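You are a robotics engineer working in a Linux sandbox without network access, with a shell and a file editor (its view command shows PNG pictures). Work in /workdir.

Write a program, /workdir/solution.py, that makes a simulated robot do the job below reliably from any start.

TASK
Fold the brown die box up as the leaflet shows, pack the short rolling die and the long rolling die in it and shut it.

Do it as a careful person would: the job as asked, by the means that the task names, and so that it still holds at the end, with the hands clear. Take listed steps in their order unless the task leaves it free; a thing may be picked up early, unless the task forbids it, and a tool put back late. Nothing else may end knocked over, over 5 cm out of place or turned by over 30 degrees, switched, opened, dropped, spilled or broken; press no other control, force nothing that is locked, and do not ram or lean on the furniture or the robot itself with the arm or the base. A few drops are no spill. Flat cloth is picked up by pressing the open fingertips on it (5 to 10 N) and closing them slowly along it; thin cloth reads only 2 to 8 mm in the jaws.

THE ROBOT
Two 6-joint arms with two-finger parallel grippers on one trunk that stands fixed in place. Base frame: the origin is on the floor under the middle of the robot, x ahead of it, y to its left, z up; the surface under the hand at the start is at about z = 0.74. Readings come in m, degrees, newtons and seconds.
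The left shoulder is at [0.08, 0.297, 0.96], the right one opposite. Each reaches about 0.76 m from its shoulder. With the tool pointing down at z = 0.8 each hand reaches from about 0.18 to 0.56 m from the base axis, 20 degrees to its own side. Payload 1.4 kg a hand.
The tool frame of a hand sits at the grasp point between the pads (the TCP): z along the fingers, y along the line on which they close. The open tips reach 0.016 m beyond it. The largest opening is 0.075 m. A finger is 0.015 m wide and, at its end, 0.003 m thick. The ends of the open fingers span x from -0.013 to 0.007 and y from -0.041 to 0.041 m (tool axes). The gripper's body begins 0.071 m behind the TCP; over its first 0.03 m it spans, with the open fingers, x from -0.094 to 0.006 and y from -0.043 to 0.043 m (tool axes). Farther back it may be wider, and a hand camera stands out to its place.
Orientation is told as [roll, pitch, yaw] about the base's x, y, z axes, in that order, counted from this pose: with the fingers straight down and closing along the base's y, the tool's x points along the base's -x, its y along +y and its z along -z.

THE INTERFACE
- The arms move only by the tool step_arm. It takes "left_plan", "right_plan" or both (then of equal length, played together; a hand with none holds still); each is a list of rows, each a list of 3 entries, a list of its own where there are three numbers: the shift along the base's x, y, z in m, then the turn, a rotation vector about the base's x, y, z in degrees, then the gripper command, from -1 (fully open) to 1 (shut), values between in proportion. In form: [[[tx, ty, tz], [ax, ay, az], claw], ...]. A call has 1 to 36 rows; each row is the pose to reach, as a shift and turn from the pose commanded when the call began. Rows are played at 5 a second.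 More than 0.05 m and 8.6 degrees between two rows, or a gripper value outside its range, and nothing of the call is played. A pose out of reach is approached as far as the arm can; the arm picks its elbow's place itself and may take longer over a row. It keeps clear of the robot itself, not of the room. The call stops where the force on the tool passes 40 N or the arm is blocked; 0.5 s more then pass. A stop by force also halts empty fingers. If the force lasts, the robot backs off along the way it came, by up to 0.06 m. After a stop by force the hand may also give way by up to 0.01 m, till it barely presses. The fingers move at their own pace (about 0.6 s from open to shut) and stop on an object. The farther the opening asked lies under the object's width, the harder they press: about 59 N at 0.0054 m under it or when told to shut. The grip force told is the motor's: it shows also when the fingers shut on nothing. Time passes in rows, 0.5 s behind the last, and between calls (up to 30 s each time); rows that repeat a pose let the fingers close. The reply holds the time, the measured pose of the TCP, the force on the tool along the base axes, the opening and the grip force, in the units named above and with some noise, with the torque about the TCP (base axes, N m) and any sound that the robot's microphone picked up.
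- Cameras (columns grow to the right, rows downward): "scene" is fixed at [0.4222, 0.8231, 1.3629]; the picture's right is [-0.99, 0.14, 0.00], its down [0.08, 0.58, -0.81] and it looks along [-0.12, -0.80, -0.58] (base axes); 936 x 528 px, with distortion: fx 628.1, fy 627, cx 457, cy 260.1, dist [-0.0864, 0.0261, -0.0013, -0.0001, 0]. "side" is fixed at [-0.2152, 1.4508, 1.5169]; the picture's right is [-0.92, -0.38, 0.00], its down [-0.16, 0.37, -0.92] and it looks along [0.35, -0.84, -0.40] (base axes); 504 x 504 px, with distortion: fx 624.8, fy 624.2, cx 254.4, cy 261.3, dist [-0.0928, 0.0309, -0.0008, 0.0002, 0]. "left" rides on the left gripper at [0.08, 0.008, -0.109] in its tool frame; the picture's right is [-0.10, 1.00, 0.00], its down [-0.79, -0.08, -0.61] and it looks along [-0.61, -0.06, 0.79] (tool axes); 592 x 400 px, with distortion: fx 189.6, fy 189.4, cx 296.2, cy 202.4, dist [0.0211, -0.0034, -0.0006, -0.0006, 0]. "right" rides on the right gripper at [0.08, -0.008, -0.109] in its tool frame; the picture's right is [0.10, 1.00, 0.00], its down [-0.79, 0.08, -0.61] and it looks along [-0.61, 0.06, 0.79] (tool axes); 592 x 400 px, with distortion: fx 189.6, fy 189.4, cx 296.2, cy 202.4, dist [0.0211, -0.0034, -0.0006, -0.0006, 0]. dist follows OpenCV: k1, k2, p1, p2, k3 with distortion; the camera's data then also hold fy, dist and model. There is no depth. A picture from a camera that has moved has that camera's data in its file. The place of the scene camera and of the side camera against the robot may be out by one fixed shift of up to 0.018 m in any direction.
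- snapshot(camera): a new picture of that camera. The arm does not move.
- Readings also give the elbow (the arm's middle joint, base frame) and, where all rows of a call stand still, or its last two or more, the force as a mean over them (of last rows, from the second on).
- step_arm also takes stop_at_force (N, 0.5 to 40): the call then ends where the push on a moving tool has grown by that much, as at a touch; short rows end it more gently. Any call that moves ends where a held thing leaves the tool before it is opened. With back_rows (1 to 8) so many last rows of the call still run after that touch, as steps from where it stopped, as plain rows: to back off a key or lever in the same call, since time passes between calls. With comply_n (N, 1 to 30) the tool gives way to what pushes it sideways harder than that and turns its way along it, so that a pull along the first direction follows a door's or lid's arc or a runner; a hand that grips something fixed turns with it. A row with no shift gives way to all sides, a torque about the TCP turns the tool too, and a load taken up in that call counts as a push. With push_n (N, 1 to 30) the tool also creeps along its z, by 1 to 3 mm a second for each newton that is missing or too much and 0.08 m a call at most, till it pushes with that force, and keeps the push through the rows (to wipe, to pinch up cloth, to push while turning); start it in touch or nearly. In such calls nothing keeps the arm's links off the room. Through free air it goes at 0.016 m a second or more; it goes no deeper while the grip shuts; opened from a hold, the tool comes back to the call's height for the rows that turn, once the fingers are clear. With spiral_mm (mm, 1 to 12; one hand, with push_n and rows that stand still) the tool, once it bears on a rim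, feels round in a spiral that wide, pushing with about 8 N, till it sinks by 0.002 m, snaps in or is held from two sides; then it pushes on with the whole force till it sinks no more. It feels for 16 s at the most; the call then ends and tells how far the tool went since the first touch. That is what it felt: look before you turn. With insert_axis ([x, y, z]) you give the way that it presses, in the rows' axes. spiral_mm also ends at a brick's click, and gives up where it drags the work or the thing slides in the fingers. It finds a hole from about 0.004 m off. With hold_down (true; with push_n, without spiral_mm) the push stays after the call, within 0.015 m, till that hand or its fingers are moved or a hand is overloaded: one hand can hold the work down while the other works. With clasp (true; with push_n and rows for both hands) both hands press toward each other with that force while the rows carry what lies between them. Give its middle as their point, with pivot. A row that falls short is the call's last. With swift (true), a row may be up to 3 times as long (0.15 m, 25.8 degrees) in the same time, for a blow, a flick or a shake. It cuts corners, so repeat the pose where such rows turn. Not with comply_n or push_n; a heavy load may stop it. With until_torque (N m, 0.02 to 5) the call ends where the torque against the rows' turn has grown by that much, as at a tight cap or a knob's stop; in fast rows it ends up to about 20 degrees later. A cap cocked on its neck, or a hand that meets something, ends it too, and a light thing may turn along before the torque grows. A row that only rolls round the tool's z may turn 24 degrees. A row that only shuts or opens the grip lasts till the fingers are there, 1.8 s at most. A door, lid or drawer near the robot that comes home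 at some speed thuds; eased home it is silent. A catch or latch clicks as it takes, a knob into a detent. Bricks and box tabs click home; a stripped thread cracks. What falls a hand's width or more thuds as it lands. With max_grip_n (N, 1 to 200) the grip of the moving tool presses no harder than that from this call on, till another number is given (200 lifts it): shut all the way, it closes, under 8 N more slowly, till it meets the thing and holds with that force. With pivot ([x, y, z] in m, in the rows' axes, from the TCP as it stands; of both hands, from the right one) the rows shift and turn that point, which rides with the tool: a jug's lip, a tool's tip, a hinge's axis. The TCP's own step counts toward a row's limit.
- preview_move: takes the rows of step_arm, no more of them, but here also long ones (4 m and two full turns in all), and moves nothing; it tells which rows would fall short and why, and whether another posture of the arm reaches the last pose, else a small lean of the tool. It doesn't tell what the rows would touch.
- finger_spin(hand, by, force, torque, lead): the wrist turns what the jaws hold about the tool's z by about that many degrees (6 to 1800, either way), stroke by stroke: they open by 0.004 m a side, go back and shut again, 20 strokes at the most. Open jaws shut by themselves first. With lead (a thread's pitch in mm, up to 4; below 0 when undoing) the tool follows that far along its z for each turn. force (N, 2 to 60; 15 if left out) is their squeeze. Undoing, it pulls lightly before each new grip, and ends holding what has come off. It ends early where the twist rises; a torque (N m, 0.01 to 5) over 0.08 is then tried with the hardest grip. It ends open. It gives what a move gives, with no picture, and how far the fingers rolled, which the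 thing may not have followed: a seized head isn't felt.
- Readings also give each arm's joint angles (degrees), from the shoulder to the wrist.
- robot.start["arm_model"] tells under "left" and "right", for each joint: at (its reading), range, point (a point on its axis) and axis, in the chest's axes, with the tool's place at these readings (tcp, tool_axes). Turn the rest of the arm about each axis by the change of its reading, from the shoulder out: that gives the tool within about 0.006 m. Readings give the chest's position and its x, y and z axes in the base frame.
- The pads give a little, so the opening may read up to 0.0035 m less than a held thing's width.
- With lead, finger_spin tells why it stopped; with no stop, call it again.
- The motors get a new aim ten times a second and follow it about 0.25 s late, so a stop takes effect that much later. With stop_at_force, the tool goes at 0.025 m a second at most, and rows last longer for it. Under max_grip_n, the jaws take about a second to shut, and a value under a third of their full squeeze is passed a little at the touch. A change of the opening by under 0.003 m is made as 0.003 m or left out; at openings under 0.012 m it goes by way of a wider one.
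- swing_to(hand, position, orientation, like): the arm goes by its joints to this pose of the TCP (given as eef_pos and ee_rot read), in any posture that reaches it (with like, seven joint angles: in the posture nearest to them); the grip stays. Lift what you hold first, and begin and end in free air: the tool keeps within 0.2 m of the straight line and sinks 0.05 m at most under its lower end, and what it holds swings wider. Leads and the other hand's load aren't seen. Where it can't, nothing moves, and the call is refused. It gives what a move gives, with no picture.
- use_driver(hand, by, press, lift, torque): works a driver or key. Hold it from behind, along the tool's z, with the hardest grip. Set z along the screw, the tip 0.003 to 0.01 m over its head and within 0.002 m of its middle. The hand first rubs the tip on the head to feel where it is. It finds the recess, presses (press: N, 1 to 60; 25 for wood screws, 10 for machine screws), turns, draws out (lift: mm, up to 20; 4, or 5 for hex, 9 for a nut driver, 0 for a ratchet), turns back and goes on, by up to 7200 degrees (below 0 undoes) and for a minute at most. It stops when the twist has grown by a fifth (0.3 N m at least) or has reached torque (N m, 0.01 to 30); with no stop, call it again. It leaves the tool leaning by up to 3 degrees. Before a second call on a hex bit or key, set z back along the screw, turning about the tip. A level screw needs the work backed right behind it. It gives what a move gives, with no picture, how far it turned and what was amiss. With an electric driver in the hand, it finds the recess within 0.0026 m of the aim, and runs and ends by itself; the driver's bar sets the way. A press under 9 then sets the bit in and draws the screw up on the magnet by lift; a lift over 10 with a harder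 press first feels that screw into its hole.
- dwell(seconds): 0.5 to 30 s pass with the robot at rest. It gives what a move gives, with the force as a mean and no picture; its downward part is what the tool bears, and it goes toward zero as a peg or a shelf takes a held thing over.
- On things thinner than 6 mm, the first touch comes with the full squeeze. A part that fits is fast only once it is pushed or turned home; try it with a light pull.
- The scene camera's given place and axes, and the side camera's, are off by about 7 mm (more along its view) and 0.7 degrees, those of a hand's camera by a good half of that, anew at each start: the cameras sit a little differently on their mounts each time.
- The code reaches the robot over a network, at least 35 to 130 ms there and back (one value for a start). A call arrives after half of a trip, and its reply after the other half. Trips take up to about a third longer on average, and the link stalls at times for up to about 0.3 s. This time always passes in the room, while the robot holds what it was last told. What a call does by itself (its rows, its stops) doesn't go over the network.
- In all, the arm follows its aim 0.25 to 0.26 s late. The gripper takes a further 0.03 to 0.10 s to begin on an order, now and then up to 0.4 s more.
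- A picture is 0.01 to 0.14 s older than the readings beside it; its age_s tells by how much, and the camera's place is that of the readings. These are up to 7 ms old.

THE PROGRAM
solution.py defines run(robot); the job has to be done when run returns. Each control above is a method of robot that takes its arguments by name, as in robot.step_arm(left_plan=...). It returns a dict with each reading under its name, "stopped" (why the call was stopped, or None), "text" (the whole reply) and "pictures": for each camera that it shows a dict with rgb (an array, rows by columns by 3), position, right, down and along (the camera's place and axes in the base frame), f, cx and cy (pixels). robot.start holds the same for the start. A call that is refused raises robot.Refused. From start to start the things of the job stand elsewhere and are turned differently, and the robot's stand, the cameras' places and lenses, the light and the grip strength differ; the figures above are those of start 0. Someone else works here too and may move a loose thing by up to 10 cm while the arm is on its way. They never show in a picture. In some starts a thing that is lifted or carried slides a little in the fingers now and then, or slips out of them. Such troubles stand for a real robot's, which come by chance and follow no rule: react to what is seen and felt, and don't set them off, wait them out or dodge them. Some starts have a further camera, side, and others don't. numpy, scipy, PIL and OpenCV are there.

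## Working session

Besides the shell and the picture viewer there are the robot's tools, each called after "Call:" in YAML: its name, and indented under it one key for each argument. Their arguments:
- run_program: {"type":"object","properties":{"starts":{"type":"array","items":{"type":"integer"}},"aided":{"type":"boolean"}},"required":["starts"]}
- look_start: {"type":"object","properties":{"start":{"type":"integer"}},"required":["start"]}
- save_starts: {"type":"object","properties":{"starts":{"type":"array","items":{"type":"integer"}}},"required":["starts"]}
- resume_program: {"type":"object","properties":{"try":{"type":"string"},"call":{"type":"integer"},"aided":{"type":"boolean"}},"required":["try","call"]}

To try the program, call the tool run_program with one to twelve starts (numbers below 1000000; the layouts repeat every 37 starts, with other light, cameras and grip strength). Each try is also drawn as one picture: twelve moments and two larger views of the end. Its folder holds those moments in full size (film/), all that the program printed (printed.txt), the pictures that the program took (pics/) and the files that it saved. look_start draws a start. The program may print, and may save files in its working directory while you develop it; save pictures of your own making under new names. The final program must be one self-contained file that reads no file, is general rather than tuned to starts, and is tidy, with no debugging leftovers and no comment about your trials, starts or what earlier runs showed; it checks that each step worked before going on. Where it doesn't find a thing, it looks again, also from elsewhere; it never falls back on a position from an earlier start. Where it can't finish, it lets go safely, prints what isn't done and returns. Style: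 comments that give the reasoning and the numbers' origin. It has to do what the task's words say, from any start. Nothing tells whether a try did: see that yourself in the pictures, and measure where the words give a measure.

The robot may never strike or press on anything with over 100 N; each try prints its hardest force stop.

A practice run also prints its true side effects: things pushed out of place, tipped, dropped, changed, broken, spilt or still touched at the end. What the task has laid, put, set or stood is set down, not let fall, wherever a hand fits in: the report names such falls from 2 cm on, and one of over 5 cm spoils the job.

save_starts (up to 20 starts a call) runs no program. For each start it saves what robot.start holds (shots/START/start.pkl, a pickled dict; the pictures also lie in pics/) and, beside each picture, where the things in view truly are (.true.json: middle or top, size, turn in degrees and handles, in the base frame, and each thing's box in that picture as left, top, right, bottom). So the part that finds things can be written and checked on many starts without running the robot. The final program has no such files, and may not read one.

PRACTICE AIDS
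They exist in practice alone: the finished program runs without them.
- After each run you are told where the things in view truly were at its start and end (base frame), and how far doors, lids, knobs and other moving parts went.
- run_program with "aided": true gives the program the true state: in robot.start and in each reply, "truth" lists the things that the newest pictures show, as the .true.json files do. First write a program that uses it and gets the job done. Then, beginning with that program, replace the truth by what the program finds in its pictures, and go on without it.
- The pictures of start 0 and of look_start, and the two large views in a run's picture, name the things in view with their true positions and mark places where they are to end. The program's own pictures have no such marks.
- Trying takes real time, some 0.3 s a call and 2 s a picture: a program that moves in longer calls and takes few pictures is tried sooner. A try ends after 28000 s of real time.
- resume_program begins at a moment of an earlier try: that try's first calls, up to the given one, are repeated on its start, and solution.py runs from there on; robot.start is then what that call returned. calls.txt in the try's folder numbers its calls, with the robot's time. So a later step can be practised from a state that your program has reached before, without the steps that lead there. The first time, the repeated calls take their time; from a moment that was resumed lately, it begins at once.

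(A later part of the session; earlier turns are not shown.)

View /workdir/v/retry.png

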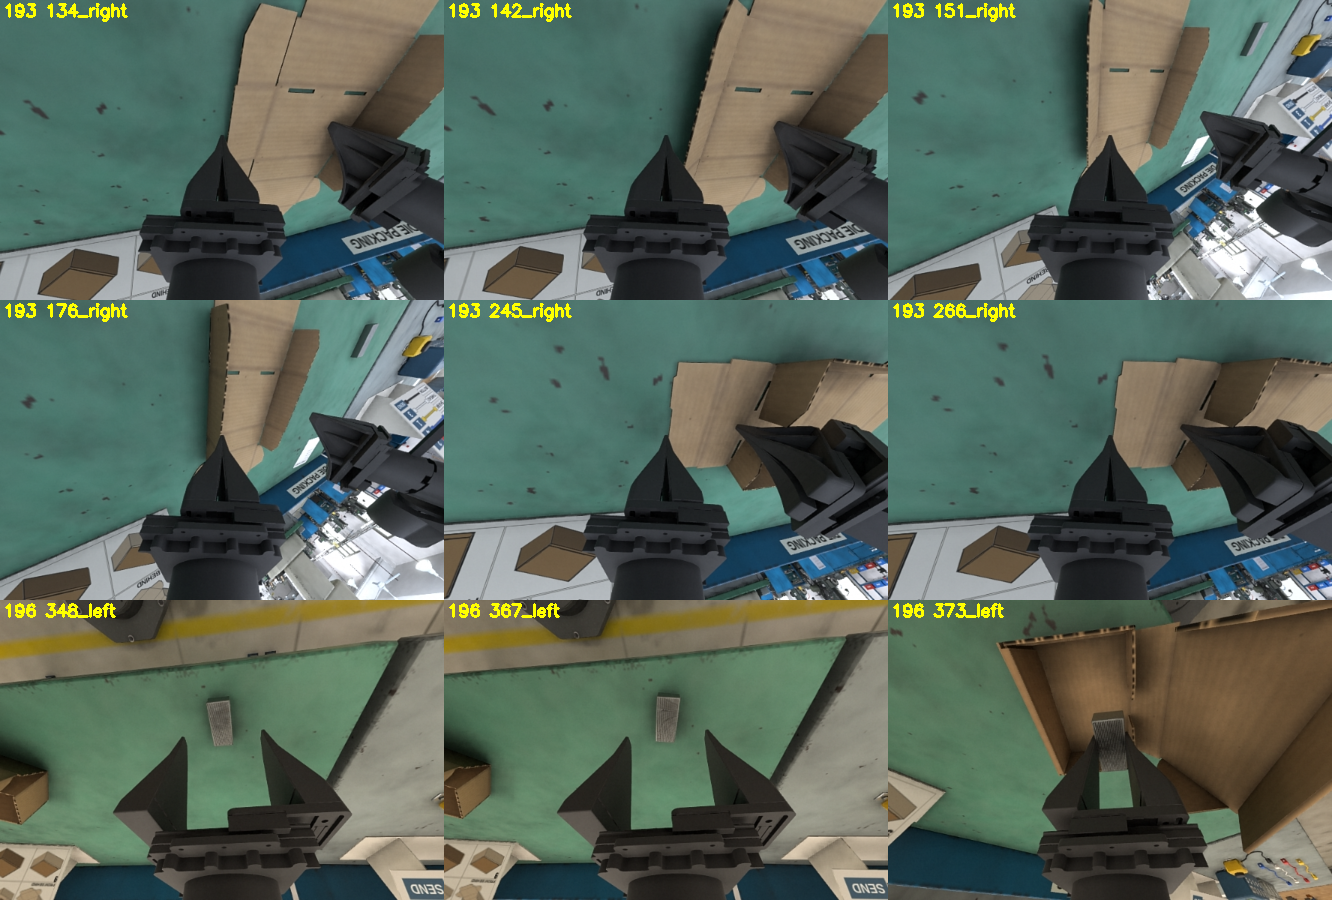

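Call:
run_program:
  starts: [197,198,199,200,201,202,203,204,205,206,207,208]

```text
start 197: the program ran to its end; ended at 936 s after 392 calls; force stops 0; side effects: none; picture: runs/071_start197/film.png
truly, at the start (base frame, m): brown die box middle [0.465, -0.078, 0.741], turned -120.0 degrees; short rolling die middle [0.382, 0.107, 0.748], turned -16.0 degrees; brown die box inside top [0.467, -0.078, 0.743], turned -120.0 degrees; long rolling die middle [0.502, -0.313, 0.748], turned -159.0 degrees; brown die box inner wall middle [0.342, -0.006, 0.741], turned to -0.0 degrees (shut 90.0, open 0.0); brown die box wall top middle [0.367, -0.021, 0.741], turned to -0.0 degrees (shut 90.0, open 0.0); brown die box front wall middle [0.393, -0.036, 0.741], turned to -0.0 degrees (shut 90.0, open 0.0); brown die box left front ear middle [0.446, 0.053, 0.741], turned to -0.0 degrees (shut 90.0, open 0.0); brown die box right front ear middle [0.342, -0.125, 0.741], turned to -0.0 degrees (shut 90.0, open 0.0); brown die box left side middle [0.517, 0.012, 0.741], turned to -0.0 degrees (shut 90.0, open 0.0); brown die box right side middle [0.414, -0.167, 0.741], turned to -0.0 degrees (shut 90.0, open 0.0); brown die box back wall middle [0.537, -0.119, 0.741], turned to -0.0 degrees (shut 90.0, open 0.0); brown die box left back ear middle [0.588, -0.03, 0.741], turned to 0.0 degrees (shut 90.0, open 0.0)
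truly, at the end (base frame, m): brown die box middle [0.384, -0.002, 0.741], turned -2.0 degrees; short rolling die middle [0.4, 0.021, 0.751], turned -4.0 degrees; brown die box inside top [0.384, -0.001, 0.743], turned -2.0 degrees; long rolling die middle [0.394, -0.019, 0.751], turned 178.0 degrees; brown die box wall top middle [0.382, -0.056, 0.795], turned to 80.7 degrees (shut 90.0, open 0.0); brown die box left front ear middle [0.334, -0.054, 0.768], turned to 89.6 degrees (shut 90.0, open 0.0); brown die box left back ear middle [0.339, 0.053, 0.768], turned to 89.6 degrees (shut 90.0, open 0.0); brown die box front wall middle [0.381, -0.059, 0.768], turned to 89.5 degrees (shut 90.0, open 0.0); brown die box back wall middle [0.386, 0.055, 0.768], turned to 87.7 degrees (shut 90.0, open 0.0); brown die box inner wall middle [0.382, -0.052, 0.769], turned to 98.4 degrees (shut 90.0, open 0.0); brown die box lid flap middle [0.382, -0.048, 0.771], turned to 86.5 degrees (shut 90.0, open 0.0); brown die box right front ear middle [0.429, -0.058, 0.768], turned to 89.6 degrees (shut 90.0, open 0.0); brown die box right back ear middle [0.434, 0.049, 0.768], turned to 89.5 degrees (shut 90.0, open 0.0); brown die box left lid wing middle [0.312, 0.005, 0.775], turned to 89.1 degrees (shut 90.0, open 0.0); brown die box lid middle [0.384, 0.005, 0.793], turned to 93.3 degrees (shut 90.0, open 0.0); brown die box left side middle [0.307, 0.001, 0.768], turned to 89.5 degrees (shut 90.0, open 0.0)
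truly, parts that move: brown die box inner wall turns from 90 (shut) to 0 (open) degrees: -0 at the start, -6.8 to 112.1 on the way, 98.4 at the end; brown die box wall top turns from 90 (shut) to 0 (open) degrees: -0 at the start, -0 to 103.4 on the way, 80.7 at the end; brown die box front wall turns from 90 (shut) to 0 (open) degrees: -0 at the start, -0 to 90.5 on the way, 89.5 at the end; brown die box left front ear turns from 90 (shut) to 0 (open) degrees: -0 at the start, -8.9 to 154.2 on the way, 89.6 at the end; brown die box right front ear turns from 90 (shut) to 0 (open) degrees: -0 at the start, -8.6 to 153.6 on the way, 89.6 at the end; brown die box left side turns from 90 (shut) to 0 (open) degrees: -0 at the start, -0 to 139 on the way, 89.5 at the end; brown die box right side turns from 90 (shut) to 0 (open) degrees: -0 at the start, -0 to 138.9 on the way, 89.6 at the end; brown die box back wall turns from 90 (shut) to 0 (open) degrees: -0 at the start, -0.5 to 90.5 on the way, 87.7 at the end
The box is folded, packed and shut.

start 198: the program ran to its end; ended at 975 s after 395 calls; force stops 0; side effects: none; picture: runs/071_start198/film.png
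truly, at the start (base frame, m): brown die box middle [0.464, 0.046, 0.741], turned 87.0 degrees; short rolling die middle [0.33, 0.235, 0.748], turned -157.0 degrees; brown die box inside top [0.462, 0.046, 0.743], turned 87.0 degrees; long rolling die middle [0.48, -0.147, 0.748], turned -144.0 degrees; brown die box right lid wing middle [0.306, 0.146, 0.741], turned to 0.0 degrees (shut 90.0, open 0.0); brown die box right back ear middle [0.388, 0.154, 0.741], turned to 0.0 degrees (shut 90.0, open 0.0); brown die box right side middle [0.47, 0.149, 0.741], turned to -0.0 degrees (shut 90.0, open 0.0); brown die box lid middle [0.303, 0.056, 0.741], turned to -0.0 degrees (shut 90.0, open 0.0); brown die box back wall middle [0.381, 0.051, 0.741], turned to -0.0 degrees (shut 90.0, open 0.0); brown die box lid flap middle [0.23, 0.06, 0.741], turned to -0.0 degrees (shut 90.0, open 0.0); brown die box right front ear middle [0.552, 0.144, 0.741], turned to -0.0 degrees (shut 90.0, open 0.0); brown die box left lid wing middle [0.295, -0.035, 0.741], turned to 0.0 degrees (shut 90.0, open 0.0); brown die box left back ear middle [0.375, -0.052, 0.741], turned to 0.0 degrees (shut 90.0, open 0.0); brown die box front wall middle [0.547, 0.041, 0.741], turned to -0.0 degrees (shut 90.0, open 0.0); brown die box left side middle [0.458, -0.057, 0.741], turned to -0.0 degrees (shut 90.0, open 0.0); brown die box wall top middle [0.577, 0.039, 0.741], turned to -0.0 degrees (shut 90.0, open 0.0)
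truly, at the end (base frame, m): brown die box middle [0.382, -0.003, 0.741], turned 1.0 degrees; short rolling die middle [0.397, 0.023, 0.751], turned -179.0 degrees; brown die box inside top [0.382, -0.001, 0.743], turned 1.0 degrees; long rolling die middle [0.393, -0.018, 0.751], turned -179.0 degrees; brown die box wall top middle [0.383, -0.056, 0.795], turned to 78.6 degrees (shut 90.0, open 0.0); brown die box left front ear middle [0.335, -0.057, 0.768], turned to 89.6 degrees (shut 90.0, open 0.0); brown die box left back ear middle [0.334, 0.05, 0.768], turned to 89.7 degrees (shut 90.0, open 0.0); brown die box front wall middle [0.383, -0.059, 0.768], turned to 89.6 degrees (shut 90.0, open 0.0); brown die box back wall middle [0.381, 0.055, 0.768], turned to 87.7 degrees (shut 90.0, open 0.0); brown die box inner wall middle [0.383, -0.052, 0.77], turned to 100.5 degrees (shut 90.0, open 0.0); brown die box lid flap middle [0.383, -0.048, 0.769], turned to 85.6 degrees (shut 90.0, open 0.0); brown die box right front ear middle [0.43, -0.055, 0.768], turned to 89.6 degrees (shut 90.0, open 0.0); brown die box right back ear middle [0.428, 0.052, 0.768], turned to 89.5 degrees (shut 90.0, open 0.0); brown die box left lid wing middle [0.309, 0.001, 0.774], turned to 89.2 degrees (shut 90.0, open 0.0); brown die box left side middle [0.305, -0.004, 0.768], turned to 89.6 degrees (shut 90.0, open 0.0); brown die box lid middle [0.382, 0.004, 0.793], turned to 94.2 degrees (shut 90.0, open 0.0)
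truly, parts that move: brown die box right lid wing turns from 90 (shut) to 0 (open) degrees: 0 at the start, 0 to 152.6 on the way, 90.5 at the end; brown die box right back ear turns from 90 (shut) to 0 (open) degrees: 0 at the start, -10.5 to 152.1 on the way, 89.5 at the end; brown die box right side turns from 90 (shut) to 0 (open) degrees: -0 at the start, -0 to 139.8 on the way, 90 at the end; brown die box lid turns from 90 (shut) to 0 (open) degrees: -0 at the start, -0.2 to 94.2 on the way, 94.2 at the end; brown die box back wall turns from 90 (shut) to 0 (open) degrees: -0 at the start, -0.5 to 90.5 on the way, 87.7 at the end; brown die box lid flap turns from 90 (shut) to 0 (open) degrees: -0 at the start, -14.2 to 112.8 on the way, 85.6 at the end; brown die box right front ear turns from 90 (shut) to 0 (open) degrees: -0 at the start, -10.6 to 158.3 on the way, 89.6 at the end; brown die box left lid wing turns from 90 (shut) to 0 (open) degrees: 0 at the start, 0 to 150.2 on the way, 89.2 at the end
The box is folded, packed and shut.

start 199: the program ran to its end; ended at 1180 s after 503 calls; force stops 0; side effects: none; picture: runs/071_start199/film.png
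truly, at the start (base frame, m): brown die box middle [0.314, -0.137, 0.741], turned -52.0 degrees; short rolling die middle [0.25, 0.11, 0.748], turned -54.0 degrees; brown die box inside top [0.315, -0.136, 0.743], turned -52.0 degrees; long rolling die middle [0.27, -0.358, 0.748], turned -20.0 degrees; brown die box left side middle [0.251, -0.055, 0.741], turned to -0.0 degrees (shut 90.0, open 0.0); brown die box left back ear middle [0.316, -0.005, 0.741], turned to 0.0 degrees (shut 90.0, open 0.0); brown die box right front ear middle [0.311, -0.269, 0.741], turned to -0.0 degrees (shut 90.0, open 0.0); brown die box left front ear middle [0.186, -0.105, 0.741], turned to -0.0 degrees (shut 90.0, open 0.0); brown die box back wall middle [0.38, -0.086, 0.741], turned to -0.0 degrees (shut 90.0, open 0.0); brown die box left lid wing middle [0.388, 0.035, 0.741], turned to 0.0 degrees (shut 90.0, open 0.0); brown die box inner wall middle [0.201, -0.224, 0.741], turned to -0.0 degrees (shut 90.0, open 0.0); brown die box wall top middle [0.224, -0.206, 0.741], turned to -0.0 degrees (shut 90.0, open 0.0); brown die box right side middle [0.377, -0.218, 0.741], turned to -0.0 degrees (shut 90.0, open 0.0); brown die box front wall middle [0.248, -0.187, 0.741], turned to -0.0 degrees (shut 90.0, open 0.0); brown die box lid middle [0.442, -0.038, 0.741], turned to -0.0 degrees (shut 90.0, open 0.0); brown die box right back ear middle [0.442, -0.168, 0.741], turned to 0.0 degrees (shut 90.0, open 0.0)
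truly, at the end (base frame, m): brown die box middle [0.385, 0.001, 0.741], turned 1.0 degrees; short rolling die middle [0.4, 0.031, 0.751], turned 4.0 degrees; brown die box inside top [0.385, 0.002, 0.743], turned 1.0 degrees; long rolling die middle [0.394, -0.011, 0.751], turned 2.0 degrees; leaflet middle [0.608, -0.421, 0.873], turned -115.0 degrees; brown die box wall top middle [0.385, -0.053, 0.795], turned to 75.8 degrees (shut 90.0, open 0.0); brown die box left front ear middle [0.338, -0.053, 0.768], turned to 89.6 degrees (shut 90.0, open 0.0); brown die box left back ear middle [0.336, 0.053, 0.768], turned to 89.4 degrees (shut 90.0, open 0.0); brown die box front wall middle [0.385, -0.056, 0.768], turned to 89.7 degrees (shut 90.0, open 0.0); brown die box back wall middle [0.384, 0.058, 0.768], turned to 87.6 degrees (shut 90.0, open 0.0); brown die box inner wall middle [0.385, -0.049, 0.77], turned to 103.2 degrees (shut 90.0, open 0.0); brown die box lid flap middle [0.385, -0.045, 0.773], turned to 87.7 degrees (shut 90.0, open 0.0); brown die box right front ear middle [0.433, -0.052, 0.768], turned to 89.6 degrees (shut 90.0, open 0.0); brown die box right back ear middle [0.431, 0.055, 0.768], turned to 89.5 degrees (shut 90.0, open 0.0); brown die box left lid wing middle [0.312, 0.004, 0.776], turned to 89.8 degrees (shut 90.0, open 0.0); brown die box lid middle [0.384, 0.008, 0.795], turned to 92.0 degrees (shut 90.0, open 0.0)
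truly, parts that move: brown die box left side turns from 90 (shut) to 0 (open) degrees: -0 at the start, -0 to 139.1 on the way, 89.2 at the end; brown die box left back ear turns from 90 (shut) to 0 (open) degrees: 0 at the start, -9.2 to 152.8 on the way, 89.4 at the end; brown die box right front ear turns from 90 (shut) to 0 (open) degrees: -0 at the start, -11.4 to 153.6 on the way, 89.6 at the end; brown die box left front ear turns from 90 (shut) to 0 (open) degrees: -0 at the start, -9.3 to 156.8 on the way, 89.6 at the end; brown die box back wall turns from 90 (shut) to 0 (open) degrees: -0 at the start, -1.2 to 90.5 on the way, 87.6 at the end; brown die box left lid wing turns from 90 (shut) to 0 (open) degrees: 0 at the start, 0 to 151.8 on the way, 89.8 at the end; brown die box inner wall turns from 90 (shut) to 0 (open) degrees: -0 at the start, -3.4 to 112.6 on the way, 103.2 at the end; brown die box wall top turns from 90 (shut) to 0 (open) degrees: -0 at the start, -0 to 84.2 on the way, 75.8 at the end
Could not raise and lock the front wall: the tabs have not clicked home.
Could not raise and lock the front wall: stopped in row 2 (right hand): the arm was blocked (hand on something outside); the commanded pose is now the measured one.
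The box is folded, packed and shut.

start 200: the program ran to its end; ended at 942 s after 402 calls; force stops 0; side effects: none; picture: runs/071_start200/film.png
truly, at the start (base frame, m): brown die box middle [0.395, 0.083, 0.741], turned -86.0 degrees; short rolling die middle [0.39, 0.341, 0.748], turned 163.0 degrees; brown die box inside top [0.397, 0.083, 0.743], turned -86.0 degrees; long rolling die middle [0.332, -0.185, 0.748], turned 48.0 degrees; brown die box left front ear middle [0.306, 0.18, 0.741], turned to -0.0 degrees (shut 90.0, open 0.0); brown die box left side middle [0.389, 0.185, 0.741], turned to -0.0 degrees (shut 90.0, open 0.0); brown die box right front ear middle [0.319, -0.026, 0.741], turned to -0.0 degrees (shut 90.0, open 0.0); brown die box left back ear middle [0.471, 0.191, 0.741], turned to 0.0 degrees (shut 90.0, open 0.0); brown die box front wall middle [0.312, 0.077, 0.741], turned to -0.0 degrees (shut 90.0, open 0.0); brown die box wall top middle [0.282, 0.075, 0.741], turned to -0.0 degrees (shut 90.0, open 0.0); brown die box inner wall middle [0.253, 0.073, 0.741], turned to -0.0 degrees (shut 90.0, open 0.0); brown die box right side middle [0.402, -0.02, 0.741], turned to -0.0 degrees (shut 90.0, open 0.0); brown die box back wall middle [0.478, 0.088, 0.741], turned to -0.0 degrees (shut 90.0, open 0.0); brown die box left lid wing middle [0.553, 0.184, 0.741], turned to 0.0 degrees (shut 90.0, open 0.0); brown die box right back ear middle [0.484, -0.015, 0.741], turned to 0.0 degrees (shut 90.0, open 0.0); brown die box lid middle [0.556, 0.093, 0.741], turned to -0.0 degrees (shut 90.0, open 0.0)
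truly, at the end (base frame, m): brown die box middle [0.379, -0.006, 0.741], turned 2.0 degrees; short rolling die middle [0.4, 0.018, 0.751], turned 179.0 degrees; brown die box inside top [0.379, -0.004, 0.743], turned 2.0 degrees; long rolling die middle [0.394, -0.022, 0.751], turned 2.0 degrees; brown die box wall top middle [0.381, -0.06, 0.795], turned to 80.4 degrees (shut 90.0, open 0.0); brown die box left front ear middle [0.334, -0.061, 0.768], turned to 89.6 degrees (shut 90.0, open 0.0); brown die box front wall middle [0.381, -0.063, 0.768], turned to 89.5 degrees (shut 90.0, open 0.0); brown die box left back ear middle [0.331, 0.046, 0.768], turned to 89.5 degrees (shut 90.0, open 0.0); brown die box inner wall middle [0.381, -0.056, 0.769], turned to 98.8 degrees (shut 90.0, open 0.0); brown die box back wall middle [0.378, 0.052, 0.768], turned to 87.7 degrees (shut 90.0, open 0.0); brown die box lid flap middle [0.381, -0.051, 0.768], turned to 85.3 degrees (shut 90.0, open 0.0); brown die box right front ear middle [0.428, -0.058, 0.768], turned to 89.6 degrees (shut 90.0, open 0.0); brown die box right back ear middle [0.425, 0.049, 0.768], turned to 89.5 degrees (shut 90.0, open 0.0); brown die box left side middle [0.303, -0.008, 0.768], turned to 89.7 degrees (shut 90.0, open 0.0); brown die box left lid wing middle [0.307, -0.003, 0.774], turned to 89.7 degrees (shut 90.0, open 0.0); brown die box lid middle [0.379, 0.001, 0.792], turned to 94.5 degrees (shut 90.0, open 0.0)
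truly, parts that move: brown die box left front ear turns from 90 (shut) to 0 (open) degrees: -0 at the start, -10.3 to 153.9 on the way, 89.6 at the end; brown die box left side turns from 90 (shut) to 0 (open) degrees: -0 at the start, -0 to 139.6 on the way, 89.7 at the end; brown die box right front ear turns from 90 (shut) to 0 (open) degrees: -0 at the start, -9 to 155 on the way, 89.6 at the end; brown die box left back ear turns from 90 (shut) to 0 (open) degrees: 0 at the start, -10.3 to 153 on the way, 89.5 at the end; brown die box front wall turns from 90 (shut) to 0 (open) degrees: -0 at the start, -0.1 to 90.4 on the way, 89.5 at the end; brown die box wall top turns from 90 (shut) to 0 (open) degrees: -0 at the start, -0 to 101.7 on the way, 80.4 at the end; brown die box inner wall turns from 90 (shut) to 0 (open) degrees: -0 at the start, -6.6 to 110.6 on the way, 98.8 at the end; brown die box right side turns from 90 (shut) to 0 (open) degrees: -0 at the start, -0 to 139 on the way, 89.4 at the end
The box is folded, packed and shut.

start 201: the program ran to its end; ended at 967 s after 410 calls; force stops 0; side effects: none; picture: runs/071_start201/film.png
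truly, at the start (base frame, m): brown die box middle [0.42, 0.025, 0.741], turned -70.0 degrees; short rolling die middle [0.386, 0.296, 0.748], turned 36.0 degrees; brown die box inside top [0.421, 0.025, 0.743], turned -70.0 degrees; long rolling die middle [0.433, -0.21, 0.748], turned 154.0 degrees; brown die box left side middle [0.384, 0.122, 0.741], turned to -0.0 degrees (shut 90.0, open 0.0); brown die box left front ear middle [0.306, 0.093, 0.741], turned to -0.0 degrees (shut 90.0, open 0.0); brown die box left back ear middle [0.461, 0.15, 0.741], turned to 0.0 degrees (shut 90.0, open 0.0); brown die box front wall middle [0.341, -0.004, 0.741], turned to -0.0 degrees (shut 90.0, open 0.0); brown die box left lid wing middle [0.542, 0.167, 0.741], turned to 0.0 degrees (shut 90.0, open 0.0); brown die box back wall middle [0.498, 0.054, 0.741], turned to -0.0 degrees (shut 90.0, open 0.0); brown die box wall top middle [0.313, -0.014, 0.741], turned to -0.0 degrees (shut 90.0, open 0.0); brown die box inner wall middle [0.286, -0.025, 0.741], turned to -0.0 degrees (shut 90.0, open 0.0); brown die box lid middle [0.571, 0.081, 0.741], turned to -0.0 degrees (shut 90.0, open 0.0); brown die box right side middle [0.455, -0.072, 0.741], turned to -0.0 degrees (shut 90.0, open 0.0); brown die box right front ear middle [0.378, -0.1, 0.741], turned to -0.0 degrees (shut 90.0, open 0.0); brown die box right back ear middle [0.533, -0.043, 0.741], turned to 0.0 degrees (shut 90.0, open 0.0)
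truly, at the end (base frame, m): brown die box middle [0.381, -0.001, 0.741], turned 2.0 degrees; short rolling die middle [0.401, 0.028, 0.751], turned 0.0 degrees; brown die box inside top [0.381, 0.0, 0.743], turned 2.0 degrees; long rolling die middle [0.392, -0.015, 0.751], turned -177.0 degrees; brown die box wall top middle [0.382, -0.055, 0.795], turned to 81.5 degrees (shut 90.0, open 0.0); brown die box left front ear middle [0.335, -0.056, 0.768], turned to 89.6 degrees (shut 90.0, open 0.0); brown die box left back ear middle [0.332, 0.051, 0.768], turned to 89.5 degrees (shut 90.0, open 0.0); brown die box front wall middle [0.382, -0.058, 0.768], turned to 89.5 degrees (shut 90.0, open 0.0); brown die box back wall middle [0.379, 0.056, 0.768], turned to 87.6 degrees (shut 90.0, open 0.0); brown die box inner wall middle [0.382, -0.051, 0.769], turned to 97.6 degrees (shut 90.0, open 0.0); brown die box lid flap middle [0.382, -0.047, 0.772], turned to 86.9 degrees (shut 90.0, open 0.0); brown die box right back ear middle [0.427, 0.054, 0.768], turned to 89.5 degrees (shut 90.0, open 0.0); brown die box right front ear middle [0.43, -0.053, 0.768], turned to 89.6 degrees (shut 90.0, open 0.0); brown die box left lid wing middle [0.309, 0.001, 0.775], turned to 90.2 degrees (shut 90.0, open 0.0); brown die box lid middle [0.381, 0.006, 0.794], turned to 92.8 degrees (shut 90.0, open 0.0); brown die box left side middle [0.304, -0.004, 0.768], turned to 89.4 degrees (shut 90.0, open 0.0)
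truly, parts that move: brown die box left side turns from 90 (shut) to 0 (open) degrees: -0 at the start, -0 to 137.8 on the way, 89.4 at the end; brown die box left front ear turns from 90 (shut) to 0 (open) degrees: -0 at the start, -6.5 to 154.1 on the way, 89.6 at the end; brown die box left back ear turns from 90 (shut) to 0 (open) degrees: 0 at the start, -6.5 to 151.9 on the way, 89.5 at the end; brown die box front wall turns from 90 (shut) to 0 (open) degrees: -0 at the start, -0 to 90.5 on the way, 89.5 at the end; brown die box left lid wing turns from 90 (shut) to 0 (open) degrees: 0 at the start, 0 to 152.2 on the way, 90.2 at the end; brown die box back wall turns from 90 (shut) to 0 (open) degrees: -0 at the start, -0.5 to 90.5 on the way, 87.6 at the end; brown die box wall top turns from 90 (shut) to 0 (open) degrees: -0 at the start, -0 to 105 on the way, 81.5 at the end; brown die box inner wall turns from 90 (shut) to 0 (open) degrees: -0 at the start, -5.1 to 106.5 on the way, 97.6 at the end
Could not move the short die aside: the left hand holds 0.0 mm, not 28.
The box is folded, packed and shut.

start 202: the program ran to its end; ended at 925 s after 393 calls; force stops 0; side effects: none; picture: runs/071_start202/film.png
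truly, at the start (base frame, m): brown die box middle [0.417, 0.073, 0.741], turned -89.0 degrees; short rolling die middle [0.523, 0.26, 0.748], turned -131.0 degrees; brown die box inside top [0.419, 0.073, 0.743], turned -89.0 degrees; long rolling die middle [0.256, -0.208, 0.748], turned 5.0 degrees; brown die box right front ear middle [0.336, -0.031, 0.741], turned to -0.0 degrees (shut 90.0, open 0.0); brown die box inner wall middle [0.274, 0.071, 0.741], turned to -0.0 degrees (shut 90.0, open 0.0); brown die box wall top middle [0.304, 0.071, 0.741], turned to -0.0 degrees (shut 90.0, open 0.0); brown die box right side middle [0.419, -0.03, 0.741], turned to -0.0 degrees (shut 90.0, open 0.0); brown die box front wall middle [0.334, 0.072, 0.741], turned to -0.0 degrees (shut 90.0, open 0.0); brown die box right back ear middle [0.501, -0.029, 0.741], turned to 0.0 degrees (shut 90.0, open 0.0); brown die box left front ear middle [0.333, 0.175, 0.741], turned to -0.0 degrees (shut 90.0, open 0.0); brown die box back wall middle [0.5, 0.074, 0.741], turned to -0.0 degrees (shut 90.0, open 0.0); brown die box left side middle [0.415, 0.176, 0.741], turned to -0.0 degrees (shut 90.0, open 0.0); brown die box right lid wing middle [0.582, -0.015, 0.741], turned to 0.0 degrees (shut 90.0, open 0.0); brown die box left back ear middle [0.498, 0.177, 0.741], turned to 0.0 degrees (shut 90.0, open 0.0); brown die box lid middle [0.578, 0.075, 0.741], turned to -0.0 degrees (shut 90.0, open 0.0)
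truly, at the end (base frame, m): brown die box middle [0.38, -0.008, 0.741], turned 2.0 degrees; short rolling die middle [0.397, 0.018, 0.751], turned -180.0 degrees; brown die box inside top [0.38, -0.006, 0.743], turned 2.0 degrees; brown die box wall top middle [0.382, -0.062, 0.795], turned to 86.9 degrees (shut 90.0, open 0.0); brown die box left front ear middle [0.335, -0.063, 0.768], turned to 89.6 degrees (shut 90.0, open 0.0); brown die box front wall middle [0.382, -0.065, 0.768], turned to 89.5 degrees (shut 90.0, open 0.0); brown die box left back ear middle [0.331, 0.044, 0.768], turned to 89.5 degrees (shut 90.0, open 0.0); brown die box inner wall middle [0.382, -0.058, 0.769], turned to 92.3 degrees (shut 90.0, open 0.0); brown die box back wall middle [0.378, 0.049, 0.768], turned to 87.8 degrees (shut 90.0, open 0.0); brown die box lid flap middle [0.382, -0.053, 0.768], turned to 85.0 degrees (shut 90.0, open 0.0); leaflet middle [0.632, -0.266, 0.873], turned -95.0 degrees; brown die box right front ear middle [0.429, -0.06, 0.768], turned to 89.6 degrees (shut 90.0, open 0.0); brown die box right back ear middle [0.425, 0.047, 0.768], turned to 89.5 degrees (shut 90.0, open 0.0); brown die box left side middle [0.304, -0.011, 0.768], turned to 89.8 degrees (shut 90.0, open 0.0); brown die box left lid wing middle [0.308, -0.006, 0.773], turned to 90.1 degrees (shut 90.0, open 0.0); brown die box lid middle [0.38, -0.001, 0.792], turned to 94.8 degrees (shut 90.0, open 0.0)
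truly, parts that move: brown die box right front ear turns from 90 (shut) to 0 (open) degrees: -0 at the start, -9.7 to 155 on the way, 89.6 at the end; brown die box inner wall turns from 90 (shut) to 0 (open) degrees: -0 at the start, -6.5 to 110.6 on the way, 92.3 at the end; brown die box wall top turns from 90 (shut) to 0 (open) degrees: -0 at the start, -0 to 111.4 on the way, 86.9 at the end; brown die box right side turns from 90 (shut) to 0 (open) degrees: -0 at the start, -0 to 139.4 on the way, 89.6 at the end; brown die box front wall turns from 90 (shut) to 0 (open) degrees: -0 at the start, -0 to 90.6 on the way, 89.5 at the end; brown die box right back ear turns from 90 (shut) to 0 (open) degrees: 0 at the start, -9.7 to 152.3 on the way, 89.5 at the end; brown die box left front ear turns from 90 (shut) to 0 (open) degrees: -0 at the start, -11.4 to 153.2 on the way, 89.6 at the end; brown die box back wall turns from 90 (shut) to 0 (open) degrees: -0 at the start, -0.5 to 90.5 on the way, 87.8 at the end
The box is folded, packed and shut.

start 203: the program ran to its end; ended at 976 s after 399 calls; force stops 0; side effects: none; picture: runs/071_start203/film.png
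truly, at the start (base frame, m): brown die box middle [0.457, -0.092, 0.741], turned 22.0 degrees; short rolling die middle [0.527, 0.174, 0.748], turned -86.0 degrees; brown die box inside top [0.456, -0.091, 0.743], turned 22.0 degrees; long rolling die middle [0.488, -0.364, 0.748], turned -68.0 degrees; brown die box lid flap middle [0.369, 0.125, 0.741], turned to -0.0 degrees (shut 90.0, open 0.0); brown die box left front ear middle [0.393, -0.208, 0.741], turned to -0.0 degrees (shut 90.0, open 0.0); brown die box right lid wing middle [0.479, 0.094, 0.741], turned to 0.0 degrees (shut 90.0, open 0.0); brown die box lid middle [0.396, 0.057, 0.741], turned to -0.0 degrees (shut 90.0, open 0.0); brown die box left lid wing middle [0.311, 0.025, 0.741], turned to 0.0 degrees (shut 90.0, open 0.0); brown die box left side middle [0.362, -0.131, 0.741], turned to -0.0 degrees (shut 90.0, open 0.0)
truly, at the end (base frame, m): brown die box middle [0.387, -0.003, 0.741], turned -3.0 degrees; short rolling die middle [0.401, 0.027, 0.751], turned 0.0 degrees; brown die box inside top [0.387, -0.002, 0.743], turned -3.0 degrees; long rolling die middle [0.396, -0.02, 0.751], turned 0.0 degrees; brown die box wall top middle [0.384, -0.057, 0.795], turned to 81.5 degrees (shut 90.0, open 0.0); brown die box left front ear middle [0.337, -0.054, 0.768], turned to 89.6 degrees (shut 90.0, open 0.0); brown die box left back ear middle [0.343, 0.052, 0.768], turned to 89.4 degrees (shut 90.0, open 0.0); brown die box front wall middle [0.384, -0.06, 0.768], turned to 89.5 degrees (shut 90.0, open 0.0); brown die box inner wall middle [0.385, -0.053, 0.769], turned to 97.6 degrees (shut 90.0, open 0.0); brown die box lid flap middle [0.385, -0.049, 0.773], turned to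 87.8 degrees (shut 90.0, open 0.0); brown die box back wall middle [0.39, 0.054, 0.768], turned to 87.6 degrees (shut 90.0, open 0.0); brown die box right front ear middle [0.432, -0.059, 0.768], turned to 89.6 degrees (shut 90.0, open 0.0); brown die box right back ear middle [0.437, 0.048, 0.768], turned to 89.4 degrees (shut 90.0, open 0.0); brown die box left lid wing middle [0.315, 0.005, 0.776], turned to 89.2 degrees (shut 90.0, open 0.0); brown die box left side middle [0.311, 0.001, 0.768], turned to 89.2 degrees (shut 90.0, open 0.0); brown die box lid middle [0.388, 0.004, 0.795], turned to 91.9 degrees (shut 90.0, open 0.0)
truly, parts that move: brown die box lid flap turns from 90 (shut) to 0 (open) degrees: -0 at the start, -14.3 to 113.6 on the way, 87.8 at the end; brown die box left front ear turns from 90 (shut) to 0 (open) degrees: -0 at the start, -9.1 to 153.7 on the way, 89.6 at the end; brown die box right lid wing turns from 90 (shut) to 0 (open) degrees: 0 at the start, 0 to 152.6 on the way, 90.4 at the end; brown die box lid turns from 90 (shut) to 0 (open) degrees: -0 at the start, -1.2 to 91.9 on the way, 91.9 at the end; brown die box left lid wing turns from 90 (shut) to 0 (open) degrees: 0 at the start, 0 to 150.7 on the way, 89.2 at the end; brown die box left side turns from 90 (shut) to 0 (open) degrees: -0 at the start, -0 to 139.1 on the way, 89.2 at the end; brown die box inner wall turns from 90 (shut) to 0 (open) degrees: -0 at the start, -6.6 to 110.3 on the way, 97.6 at the end; brown die box wall top turns from 90 (shut) to 0 (open) degrees: -0 at the start, -0 to 97.6 on the way, 81.5 at the end
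The box is folded, packed and shut.

start 204: the program ran to its end; ended at 170 s after 111 calls; force stops 0; side effects: none; picture: runs/071_start204/film.png
truly, at the start (base frame, m): brown die box middle [0.47, 0.12, 0.741], turned 174.0 degrees; short rolling die middle [0.541, 0.401, 0.748], turned 133.0 degrees; brown die box inside top [0.47, 0.118, 0.743], turned 174.0 degrees; long rolling die middle [0.577, -0.237, 0.748], turned -35.0 degrees; brown die box right side middle [0.367, 0.13, 0.741], turned to -0.0 degrees (shut 90.0, open 0.0); brown die box right front ear middle [0.375, 0.212, 0.741], turned to -0.0 degrees (shut 90.0, open 0.0); brown die box right back ear middle [0.359, 0.048, 0.741], turned to 0.0 degrees (shut 90.0, open 0.0); brown die box front wall middle [0.478, 0.203, 0.741], turned to -0.0 degrees (shut 90.0, open 0.0); brown die box wall top middle [0.481, 0.232, 0.741], turned to -0.0 degrees (shut 90.0, open 0.0); brown die box inner wall middle [0.484, 0.262, 0.741], turned to -0.0 degrees (shut 90.0, open 0.0); brown die box back wall middle [0.462, 0.037, 0.741], turned to -0.0 degrees (shut 90.0, open 0.0); brown die box right lid wing middle [0.363, -0.034, 0.741], turned to 0.0 degrees (shut 90.0, open 0.0); brown die box lid middle [0.454, -0.041, 0.741], turned to -0.0 degrees (shut 90.0, open 0.0); brown die box left side middle [0.572, 0.109, 0.741], turned to -0.0 degrees (shut 90.0, open 0.0); brown die box left front ear middle [0.58, 0.192, 0.741], turned to -0.0 degrees (shut 90.0, open 0.0); brown die box lid flap middle [0.447, -0.114, 0.741], turned to -0.0 degrees (shut 90.0, open 0.0)
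truly, at the end (base frame, m): brown die box middle [0.386, 0.038, 0.742], turned 95.0 degrees; short rolling die middle [0.541, 0.401, 0.748], turned 133.0 degrees; brown die box inside top [0.384, 0.038, 0.743], turned 95.0 degrees; long rolling die middle [0.577, -0.237, 0.748], turned -35.0 degrees; brown die box right back ear middle [0.295, 0.134, 0.742], turned to 0.5 degrees (shut 90.0, open 0.0); brown die box right side middle [0.377, 0.141, 0.741], turned to -0.0 degrees (shut 90.0, open 0.0); brown die box right lid wing middle [0.215, 0.115, 0.741], turned to 0.7 degrees (shut 90.0, open 0.0); brown die box right front ear middle [0.46, 0.147, 0.742], turned to 0.2 degrees (shut 90.0, open 0.0); brown die box left back ear middle [0.312, -0.072, 0.742], turned to 0.4 degrees (shut 90.0, open 0.0); brown die box left lid wing middle [0.23, -0.066, 0.741], turned to 0.2 degrees (shut 90.0, open 0.0); brown die box left side middle [0.394, -0.065, 0.741], turned to -0.0 degrees (shut 90.0, open 0.0); brown die box back wall middle [0.303, 0.031, 0.742], turned to 0.0 degrees (shut 90.0, open 0.0); brown die box lid middle [0.225, 0.025, 0.741], turned to -0.3 degrees (shut 90.0, open 0.0); brown die box lid flap middle [0.152, 0.019, 0.741], turned to 0.0 degrees (shut 90.0, open 0.0); brown die box left front ear middle [0.476, -0.058, 0.742], turned to 0.1 degrees (shut 90.0, open 0.0); brown die box front wall middle [0.469, 0.045, 0.742], turned to 0.0 degrees (shut 90.0, open 0.0)
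truly, parts that move: brown die box right side turns from 90 (shut) to 0 (open) degrees: -0 at the start, -0 to 0.3 on the way, -0 at the end; brown die box right front ear turns from 90 (shut) to 0 (open) degrees: -0 at the start, -0 to 0.2 on the way, 0.2 at the end; brown die box right back ear turns from 90 (shut) to 0 (open) degrees: 0 at the start, 0 to 0.5 on the way, 0.5 at the end; brown die box front wall turns from 90 (shut) to 0 (open) degrees: -0 at the start, -0 to -0 on the way, 0 at the end; brown die box wall top turns from 90 (shut) to 0 (open) degrees: -0 at the start, -0 to 0.1 on the way, 0.1 at the end; brown die box inner wall turns from 90 (shut) to 0 (open) degrees: -0 at the start, -0 to -0 on the way, 0 at the end; brown die box back wall turns from 90 (shut) to 0 (open) degrees: -0 at the start, -0 to -0 on the way, 0 at the end; brown die box right lid wing turns from 90 (shut) to 0 (open) degrees: 0 at the start, 0 to 0.7 on the way, 0.7 at the end
Could not lay the blank straight: the hands' cameras do not see the blank clearly.
Could not lay the blank straight: the right hand does not reach [210. -14. 743.].
Could not lay the blank straight: the right hand does not reach [212. -15. 743.].
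Could not lay the blank straight: the right hand does not reach [216. -21. 743.].
Not done: lay the blank straight, fold up the first side, fold up the second side, fold in the far front ear, fold in the near front ear, lift the inner wall, raise and lock the front wall, fold in the far back ear, fold in the near back ear, raise the back wall, fold the left wing, fold the right wing, fold the flap, stand the lid up, pack the short die, pack the long die, shut the lid, clear the hands.

start 205: the program ran to its end; ended at 970 s after 405 calls; force stops 0; side effects: none; picture: runs/071_start205/film.png
truly, at the start (base frame, m): brown die box middle [0.469, -0.079, 0.741], turned -109.0 degrees; short rolling die middle [0.556, 0.139, 0.748], turned 37.0 degrees; brown die box inside top [0.47, -0.08, 0.743], turned -109.0 degrees; long rolling die middle [0.566, -0.327, 0.748], turned -11.0 degrees
truly, at the end (base frame, m): brown die box middle [0.382, -0.006, 0.741], turned 2.0 degrees; short rolling die middle [0.404, 0.018, 0.751], turned -1.0 degrees; brown die box inside top [0.382, -0.004, 0.743], turned 2.0 degrees; long rolling die middle [0.39, -0.021, 0.751], turned 4.0 degrees; brown die box wall top middle [0.383, -0.059, 0.795], turned to 80.9 degrees (shut 90.0, open 0.0); brown die box left front ear middle [0.336, -0.06, 0.768], turned to 89.6 degrees (shut 90.0, open 0.0); brown die box front wall middle [0.383, -0.062, 0.768], turned to 89.5 degrees (shut 90.0, open 0.0); brown die box left back ear middle [0.333, 0.046, 0.768], turned to 89.5 degrees (shut 90.0, open 0.0); brown die box inner wall middle [0.383, -0.055, 0.769], turned to 98.2 degrees (shut 90.0, open 0.0); brown die box back wall middle [0.38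, 0.052, 0.768], turned to 87.7 degrees (shut 90.0, open 0.0); brown die box lid flap middle [0.383, -0.051, 0.769], turned to 85.4 degrees (shut 90.0, open 0.0); brown die box right front ear middle [0.43, -0.058, 0.768], turned to 89.6 degrees (shut 90.0, open 0.0); brown die box right back ear middle [0.427, 0.049, 0.768], turned to 89.5 degrees (shut 90.0, open 0.0); brown die box left side middle [0.305, -0.008, 0.768], turned to 89.7 degrees (shut 90.0, open 0.0); brown die box left lid wing middle [0.309, -0.003, 0.774], turned to 89.4 degrees (shut 90.0, open 0.0); brown die box lid middle [0.381, 0.001, 0.792], turned to 94.4 degrees (shut 90.0, open 0.0)
truly, parts that move: brown die box right front ear turns from 90 (shut) to 0 (open) degrees: -0 at the start, -8.4 to 155.8 on the way, 89.6 at the end; brown die box right side turns from 90 (shut) to 0 (open) degrees: -0 at the start, -0 to 138.8 on the way, 90 at the end; brown die box right back ear turns from 90 (shut) to 0 (open) degrees: 0 at the start, -8.4 to 155.6 on the way, 89.5 at the end; brown die box front wall turns from 90 (shut) to 0 (open) degrees: -0 at the start, -0.1 to 91.3 on the way, 89.5 at the end; brown die box wall top turns from 90 (shut) to 0 (open) degrees: -0 at the start, -0 to 99.9 on the way, 80.9 at the end; brown die box inner wall turns from 90 (shut) to 0 (open) degrees: -0 at the start, -5 to 111.8 on the way, 98.2 at the end; brown die box right lid wing turns from 90 (shut) to 0 (open) degrees: 0 at the start, 0 to 153 on the way, 90.7 at the end; brown die box left front ear turns from 90 (shut) to 0 (open) degrees: -0 at the start, -12.8 to 154.1 on the way, 89.6 at the end
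The box is folded, packed and shut.

start 206: the program ran to its end; ended at 1030 s after 422 calls; force stops 0; side effects: none; picture: runs/071_start206/film.png
truly, at the start (base frame, m): brown die box middle [0.288, -0.021, 0.741], turned -50.0 degrees; short rolling die middle [0.281, 0.254, 0.748], turned 92.0 degrees; brown die box inside top [0.289, -0.02, 0.743], turned -50.0 degrees; long rolling die middle [0.536, -0.045, 0.748], turned 179.0 degrees; brown die box right side middle [0.354, -0.1, 0.741], turned to -0.0 degrees (shut 90.0, open 0.0); brown die box right front ear middle [0.29, -0.153, 0.741], turned to -0.0 degrees (shut 90.0, open 0.0); brown die box front wall middle [0.224, -0.074, 0.741], turned to -0.0 degrees (shut 90.0, open 0.0); brown die box wall top middle [0.201, -0.093, 0.741], turned to -0.0 degrees (shut 90.0, open 0.0); brown die box right back ear middle [0.417, -0.048, 0.741], turned to 0.0 degrees (shut 90.0, open 0.0); brown die box inner wall middle [0.178, -0.112, 0.741], turned to 0.0 degrees (shut 90.0, open 0.0); brown die box back wall middle [0.352, 0.032, 0.741], turned to -0.0 degrees (shut 90.0, open 0.0); brown die box left back ear middle [0.286, 0.111, 0.741], turned to 0.0 degrees (shut 90.0, open 0.0); brown die box left lid wing middle [0.357, 0.153, 0.741], turned to 0.0 degrees (shut 90.0, open 0.0); brown die box left side middle [0.222, 0.059, 0.741], turned to -0.0 degrees (shut 90.0, open 0.0); brown die box left front ear middle [0.159, 0.006, 0.741], turned to -0.0 degrees (shut 90.0, open 0.0); brown die box right lid wing middle [0.472, 0.013, 0.741], turned to 0.0 degrees (shut 90.0, open 0.0)
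truly, at the end (base frame, m): brown die box middle [0.384, -0.007, 0.741], turned 3.0 degrees; short rolling die middle [0.404, 0.018, 0.751], turned 179.0 degrees; brown die box inside top [0.384, -0.005, 0.743], turned 3.0 degrees; long rolling die middle [0.4, -0.023, 0.751], turned -176.0 degrees; leaflet middle [0.566, -0.369, 0.873], turned -104.0 degrees; brown die box wall top middle [0.386, -0.061, 0.795], turned to 81.2 degrees (shut 90.0, open 0.0); brown die box front wall middle [0.386, -0.064, 0.768], turned to 89.5 degrees (shut 90.0, open 0.0); brown die box left back ear middle [0.334, 0.044, 0.768], turned to 89.4 degrees (shut 90.0, open 0.0); brown die box inner wall middle [0.386, -0.057, 0.769], turned to 97.9 degrees (shut 90.0, open 0.0); brown die box lid flap middle [0.386, -0.052, 0.772], turned to 87.4 degrees (shut 90.0, open 0.0); brown die box back wall middle [0.381, 0.051, 0.768], turned to 87.6 degrees (shut 90.0, open 0.0); brown die box right front ear middle [0.434, -0.058, 0.768], turned to 89.6 degrees (shut 90.0, open 0.0); brown die box right back ear middle [0.428, 0.049, 0.768], turned to 89.5 degrees (shut 90.0, open 0.0); brown die box left side middle [0.307, -0.011, 0.768], turned to 89.3 degrees (shut 90.0, open 0.0); brown die box left lid wing middle [0.311, -0.006, 0.776], turned to 89.2 degrees (shut 90.0, open 0.0); brown die box lid middle [0.383, 0.0, 0.794], turned to 92.4 degrees (shut 90.0, open 0.0)
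truly, parts that move: brown die box right side turns from 90 (shut) to 0 (open) degrees: -0 at the start, -0 to 139.8 on the way, 89.4 at the end; brown die box right front ear turns from 90 (shut) to 0 (open) degrees: -0 at the start, -10.7 to 155 on the way, 89.6 at the end; brown die box front wall turns from 90 (shut) to 0 (open) degrees: -0 at the start, -0 to 90.5 on the way, 89.5 at the end; brown die box wall top turns from 90 (shut) to 0 (open) degrees: -0 at the start, -0 to 109.3 on the way, 81.2 at the end; brown die box right back ear turns from 90 (shut) to 0 (open) degrees: 0 at the start, -10.6 to 152.7 on the way, 89.5 at the end; brown die box inner wall turns from 90 (shut) to 0 (open) degrees: 0 at the start, -4.8 to 106.6 on the way, 97.9 at the end; brown die box back wall turns from 90 (shut) to 0 (open) degrees: -0 at the start, -0.5 to 90.5 on the way, 87.6 at the end; brown die box left back ear turns from 90 (shut) to 0 (open) degrees: 0 at the start, -8 to 153.1 on the way, 89.4 at the end
The box is folded, packed and shut.

start 207: the program ran to its end; ended at 1064 s after 461 calls; force stops 0; side effects: none; picture: runs/071_start207/film.png
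truly, at the start (base frame, m): brown die box middle [0.362, -0.063, 0.741], turned -86.0 degrees; short rolling die middle [0.464, 0.232, 0.748], turned -105.0 degrees; brown die box inside top [0.364, -0.063, 0.743], turned -86.0 degrees; long rolling die middle [0.285, -0.327, 0.748], turned -23.0 degrees; brown die box left side middle [0.355, 0.04, 0.741], turned to -0.0 degrees (shut 90.0, open 0.0); brown die box left front ear middle [0.272, 0.033, 0.741], turned to -0.0 degrees (shut 90.0, open 0.0); brown die box left back ear middle [0.437, 0.046, 0.741], turned to 0.0 degrees (shut 90.0, open 0.0); brown die box right side middle [0.37, -0.166, 0.741], turned to -0.0 degrees (shut 90.0, open 0.0); brown die box right front ear middle [0.288, -0.172, 0.741], turned to -0.0 degrees (shut 90.0, open 0.0); brown die box front wall middle [0.279, -0.07, 0.741], turned to -0.0 degrees (shut 90.0, open 0.0); brown die box right back ear middle [0.453, -0.16, 0.741], turned to 0.0 degrees (shut 90.0, open 0.0); brown die box wall top middle [0.25, -0.072, 0.741], turned to -0.0 degrees (shut 90.0, open 0.0); brown die box back wall middle [0.446, -0.057, 0.741], turned to -0.0 degrees (shut 90.0, open 0.0); brown die box inner wall middle [0.22, -0.074, 0.741], turned to -0.0 degrees (shut 90.0, open 0.0); brown die box left lid wing middle [0.519, 0.039, 0.741], turned to 0.0 degrees (shut 90.0, open 0.0); brown die box lid middle [0.523, -0.051, 0.741], turned to -0.0 degrees (shut 90.0, open 0.0)
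truly, at the end (base frame, m): brown die box middle [0.383, 0.0, 0.741], turned 1.0 degrees; short rolling die middle [0.402, 0.027, 0.751], turned -179.0 degrees; brown die box inside top [0.383, 0.001, 0.743], turned 1.0 degrees; long rolling die middle [0.395, -0.013, 0.751], turned 2.0 degrees; brown die box left back ear middle [0.334, 0.052, 0.768], turned to 89.5 degrees (shut 90.0, open 0.0); brown die box wall top middle [0.384, -0.054, 0.795], turned to 81.3 degrees (shut 90.0, open 0.0); brown die box left front ear middle [0.337, -0.055, 0.768], turned to 89.6 degrees (shut 90.0, open 0.0); brown die box back wall middle [0.382, 0.057, 0.768], turned to 87.6 degrees (shut 90.0, open 0.0); brown die box front wall middle [0.384, -0.057, 0.768], turned to 89.5 degrees (shut 90.0, open 0.0); brown die box inner wall middle [0.384, -0.05, 0.769], turned to 97.8 degrees (shut 90.0, open 0.0); brown die box lid flap middle [0.384, -0.046, 0.772], turned to 86.9 degrees (shut 90.0, open 0.0); brown die box right back ear middle [0.429, 0.054, 0.768], turned to 89.5 degrees (shut 90.0, open 0.0); brown die box right front ear middle [0.431, -0.053, 0.768], turned to 89.6 degrees (shut 90.0, open 0.0); brown die box left lid wing middle [0.311, 0.003, 0.775], turned to 89.4 degrees (shut 90.0, open 0.0); brown die box lid middle [0.383, 0.007, 0.794], turned to 92.9 degrees (shut 90.0, open 0.0); brown die box left side middle [0.306, -0.002, 0.768], turned to 89.4 degrees (shut 90.0, open 0.0)
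truly, parts that move: brown die box left side turns from 90 (shut) to 0 (open) degrees: -0 at the start, -0 to 138.9 on the way, 89.4 at the end; brown die box left front ear turns from 90 (shut) to 0 (open) degrees: -0 at the start, -8.8 to 156.6 on the way, 89.6 at the end; brown die box left back ear turns from 90 (shut) to 0 (open) degrees: 0 at the start, -8.8 to 154.6 on the way, 89.5 at the end; brown die box right side turns from 90 (shut) to 0 (open) degrees: -0 at the start, -0 to 139.3 on the way, 89 at the end; brown die box right front ear turns from 90 (shut) to 0 (open) degrees: -0 at the start, -9.6 to 157.8 on the way, 89.6 at the end; brown die box front wall turns from 90 (shut) to 0 (open) degrees: -0 at the start, -0.1 to 91.2 on the way, 89.5 at the end; brown die box right back ear turns from 90 (shut) to 0 (open) degrees: 0 at the start, -9.5 to 152 on the way, 89.5 at the end; brown die box wall top turns from 90 (shut) to 0 (open) degrees: -0 at the start, -0 to 103.2 on the way, 81.3 at the end
Could not raise and lock the front wall: the tabs have not clicked home.
The box is folded, packed and shut.

start 208: the program ran to its end; ended at 948 s after 384 calls; force stops 0; side effects: none; picture: runs/071_start208/film.png
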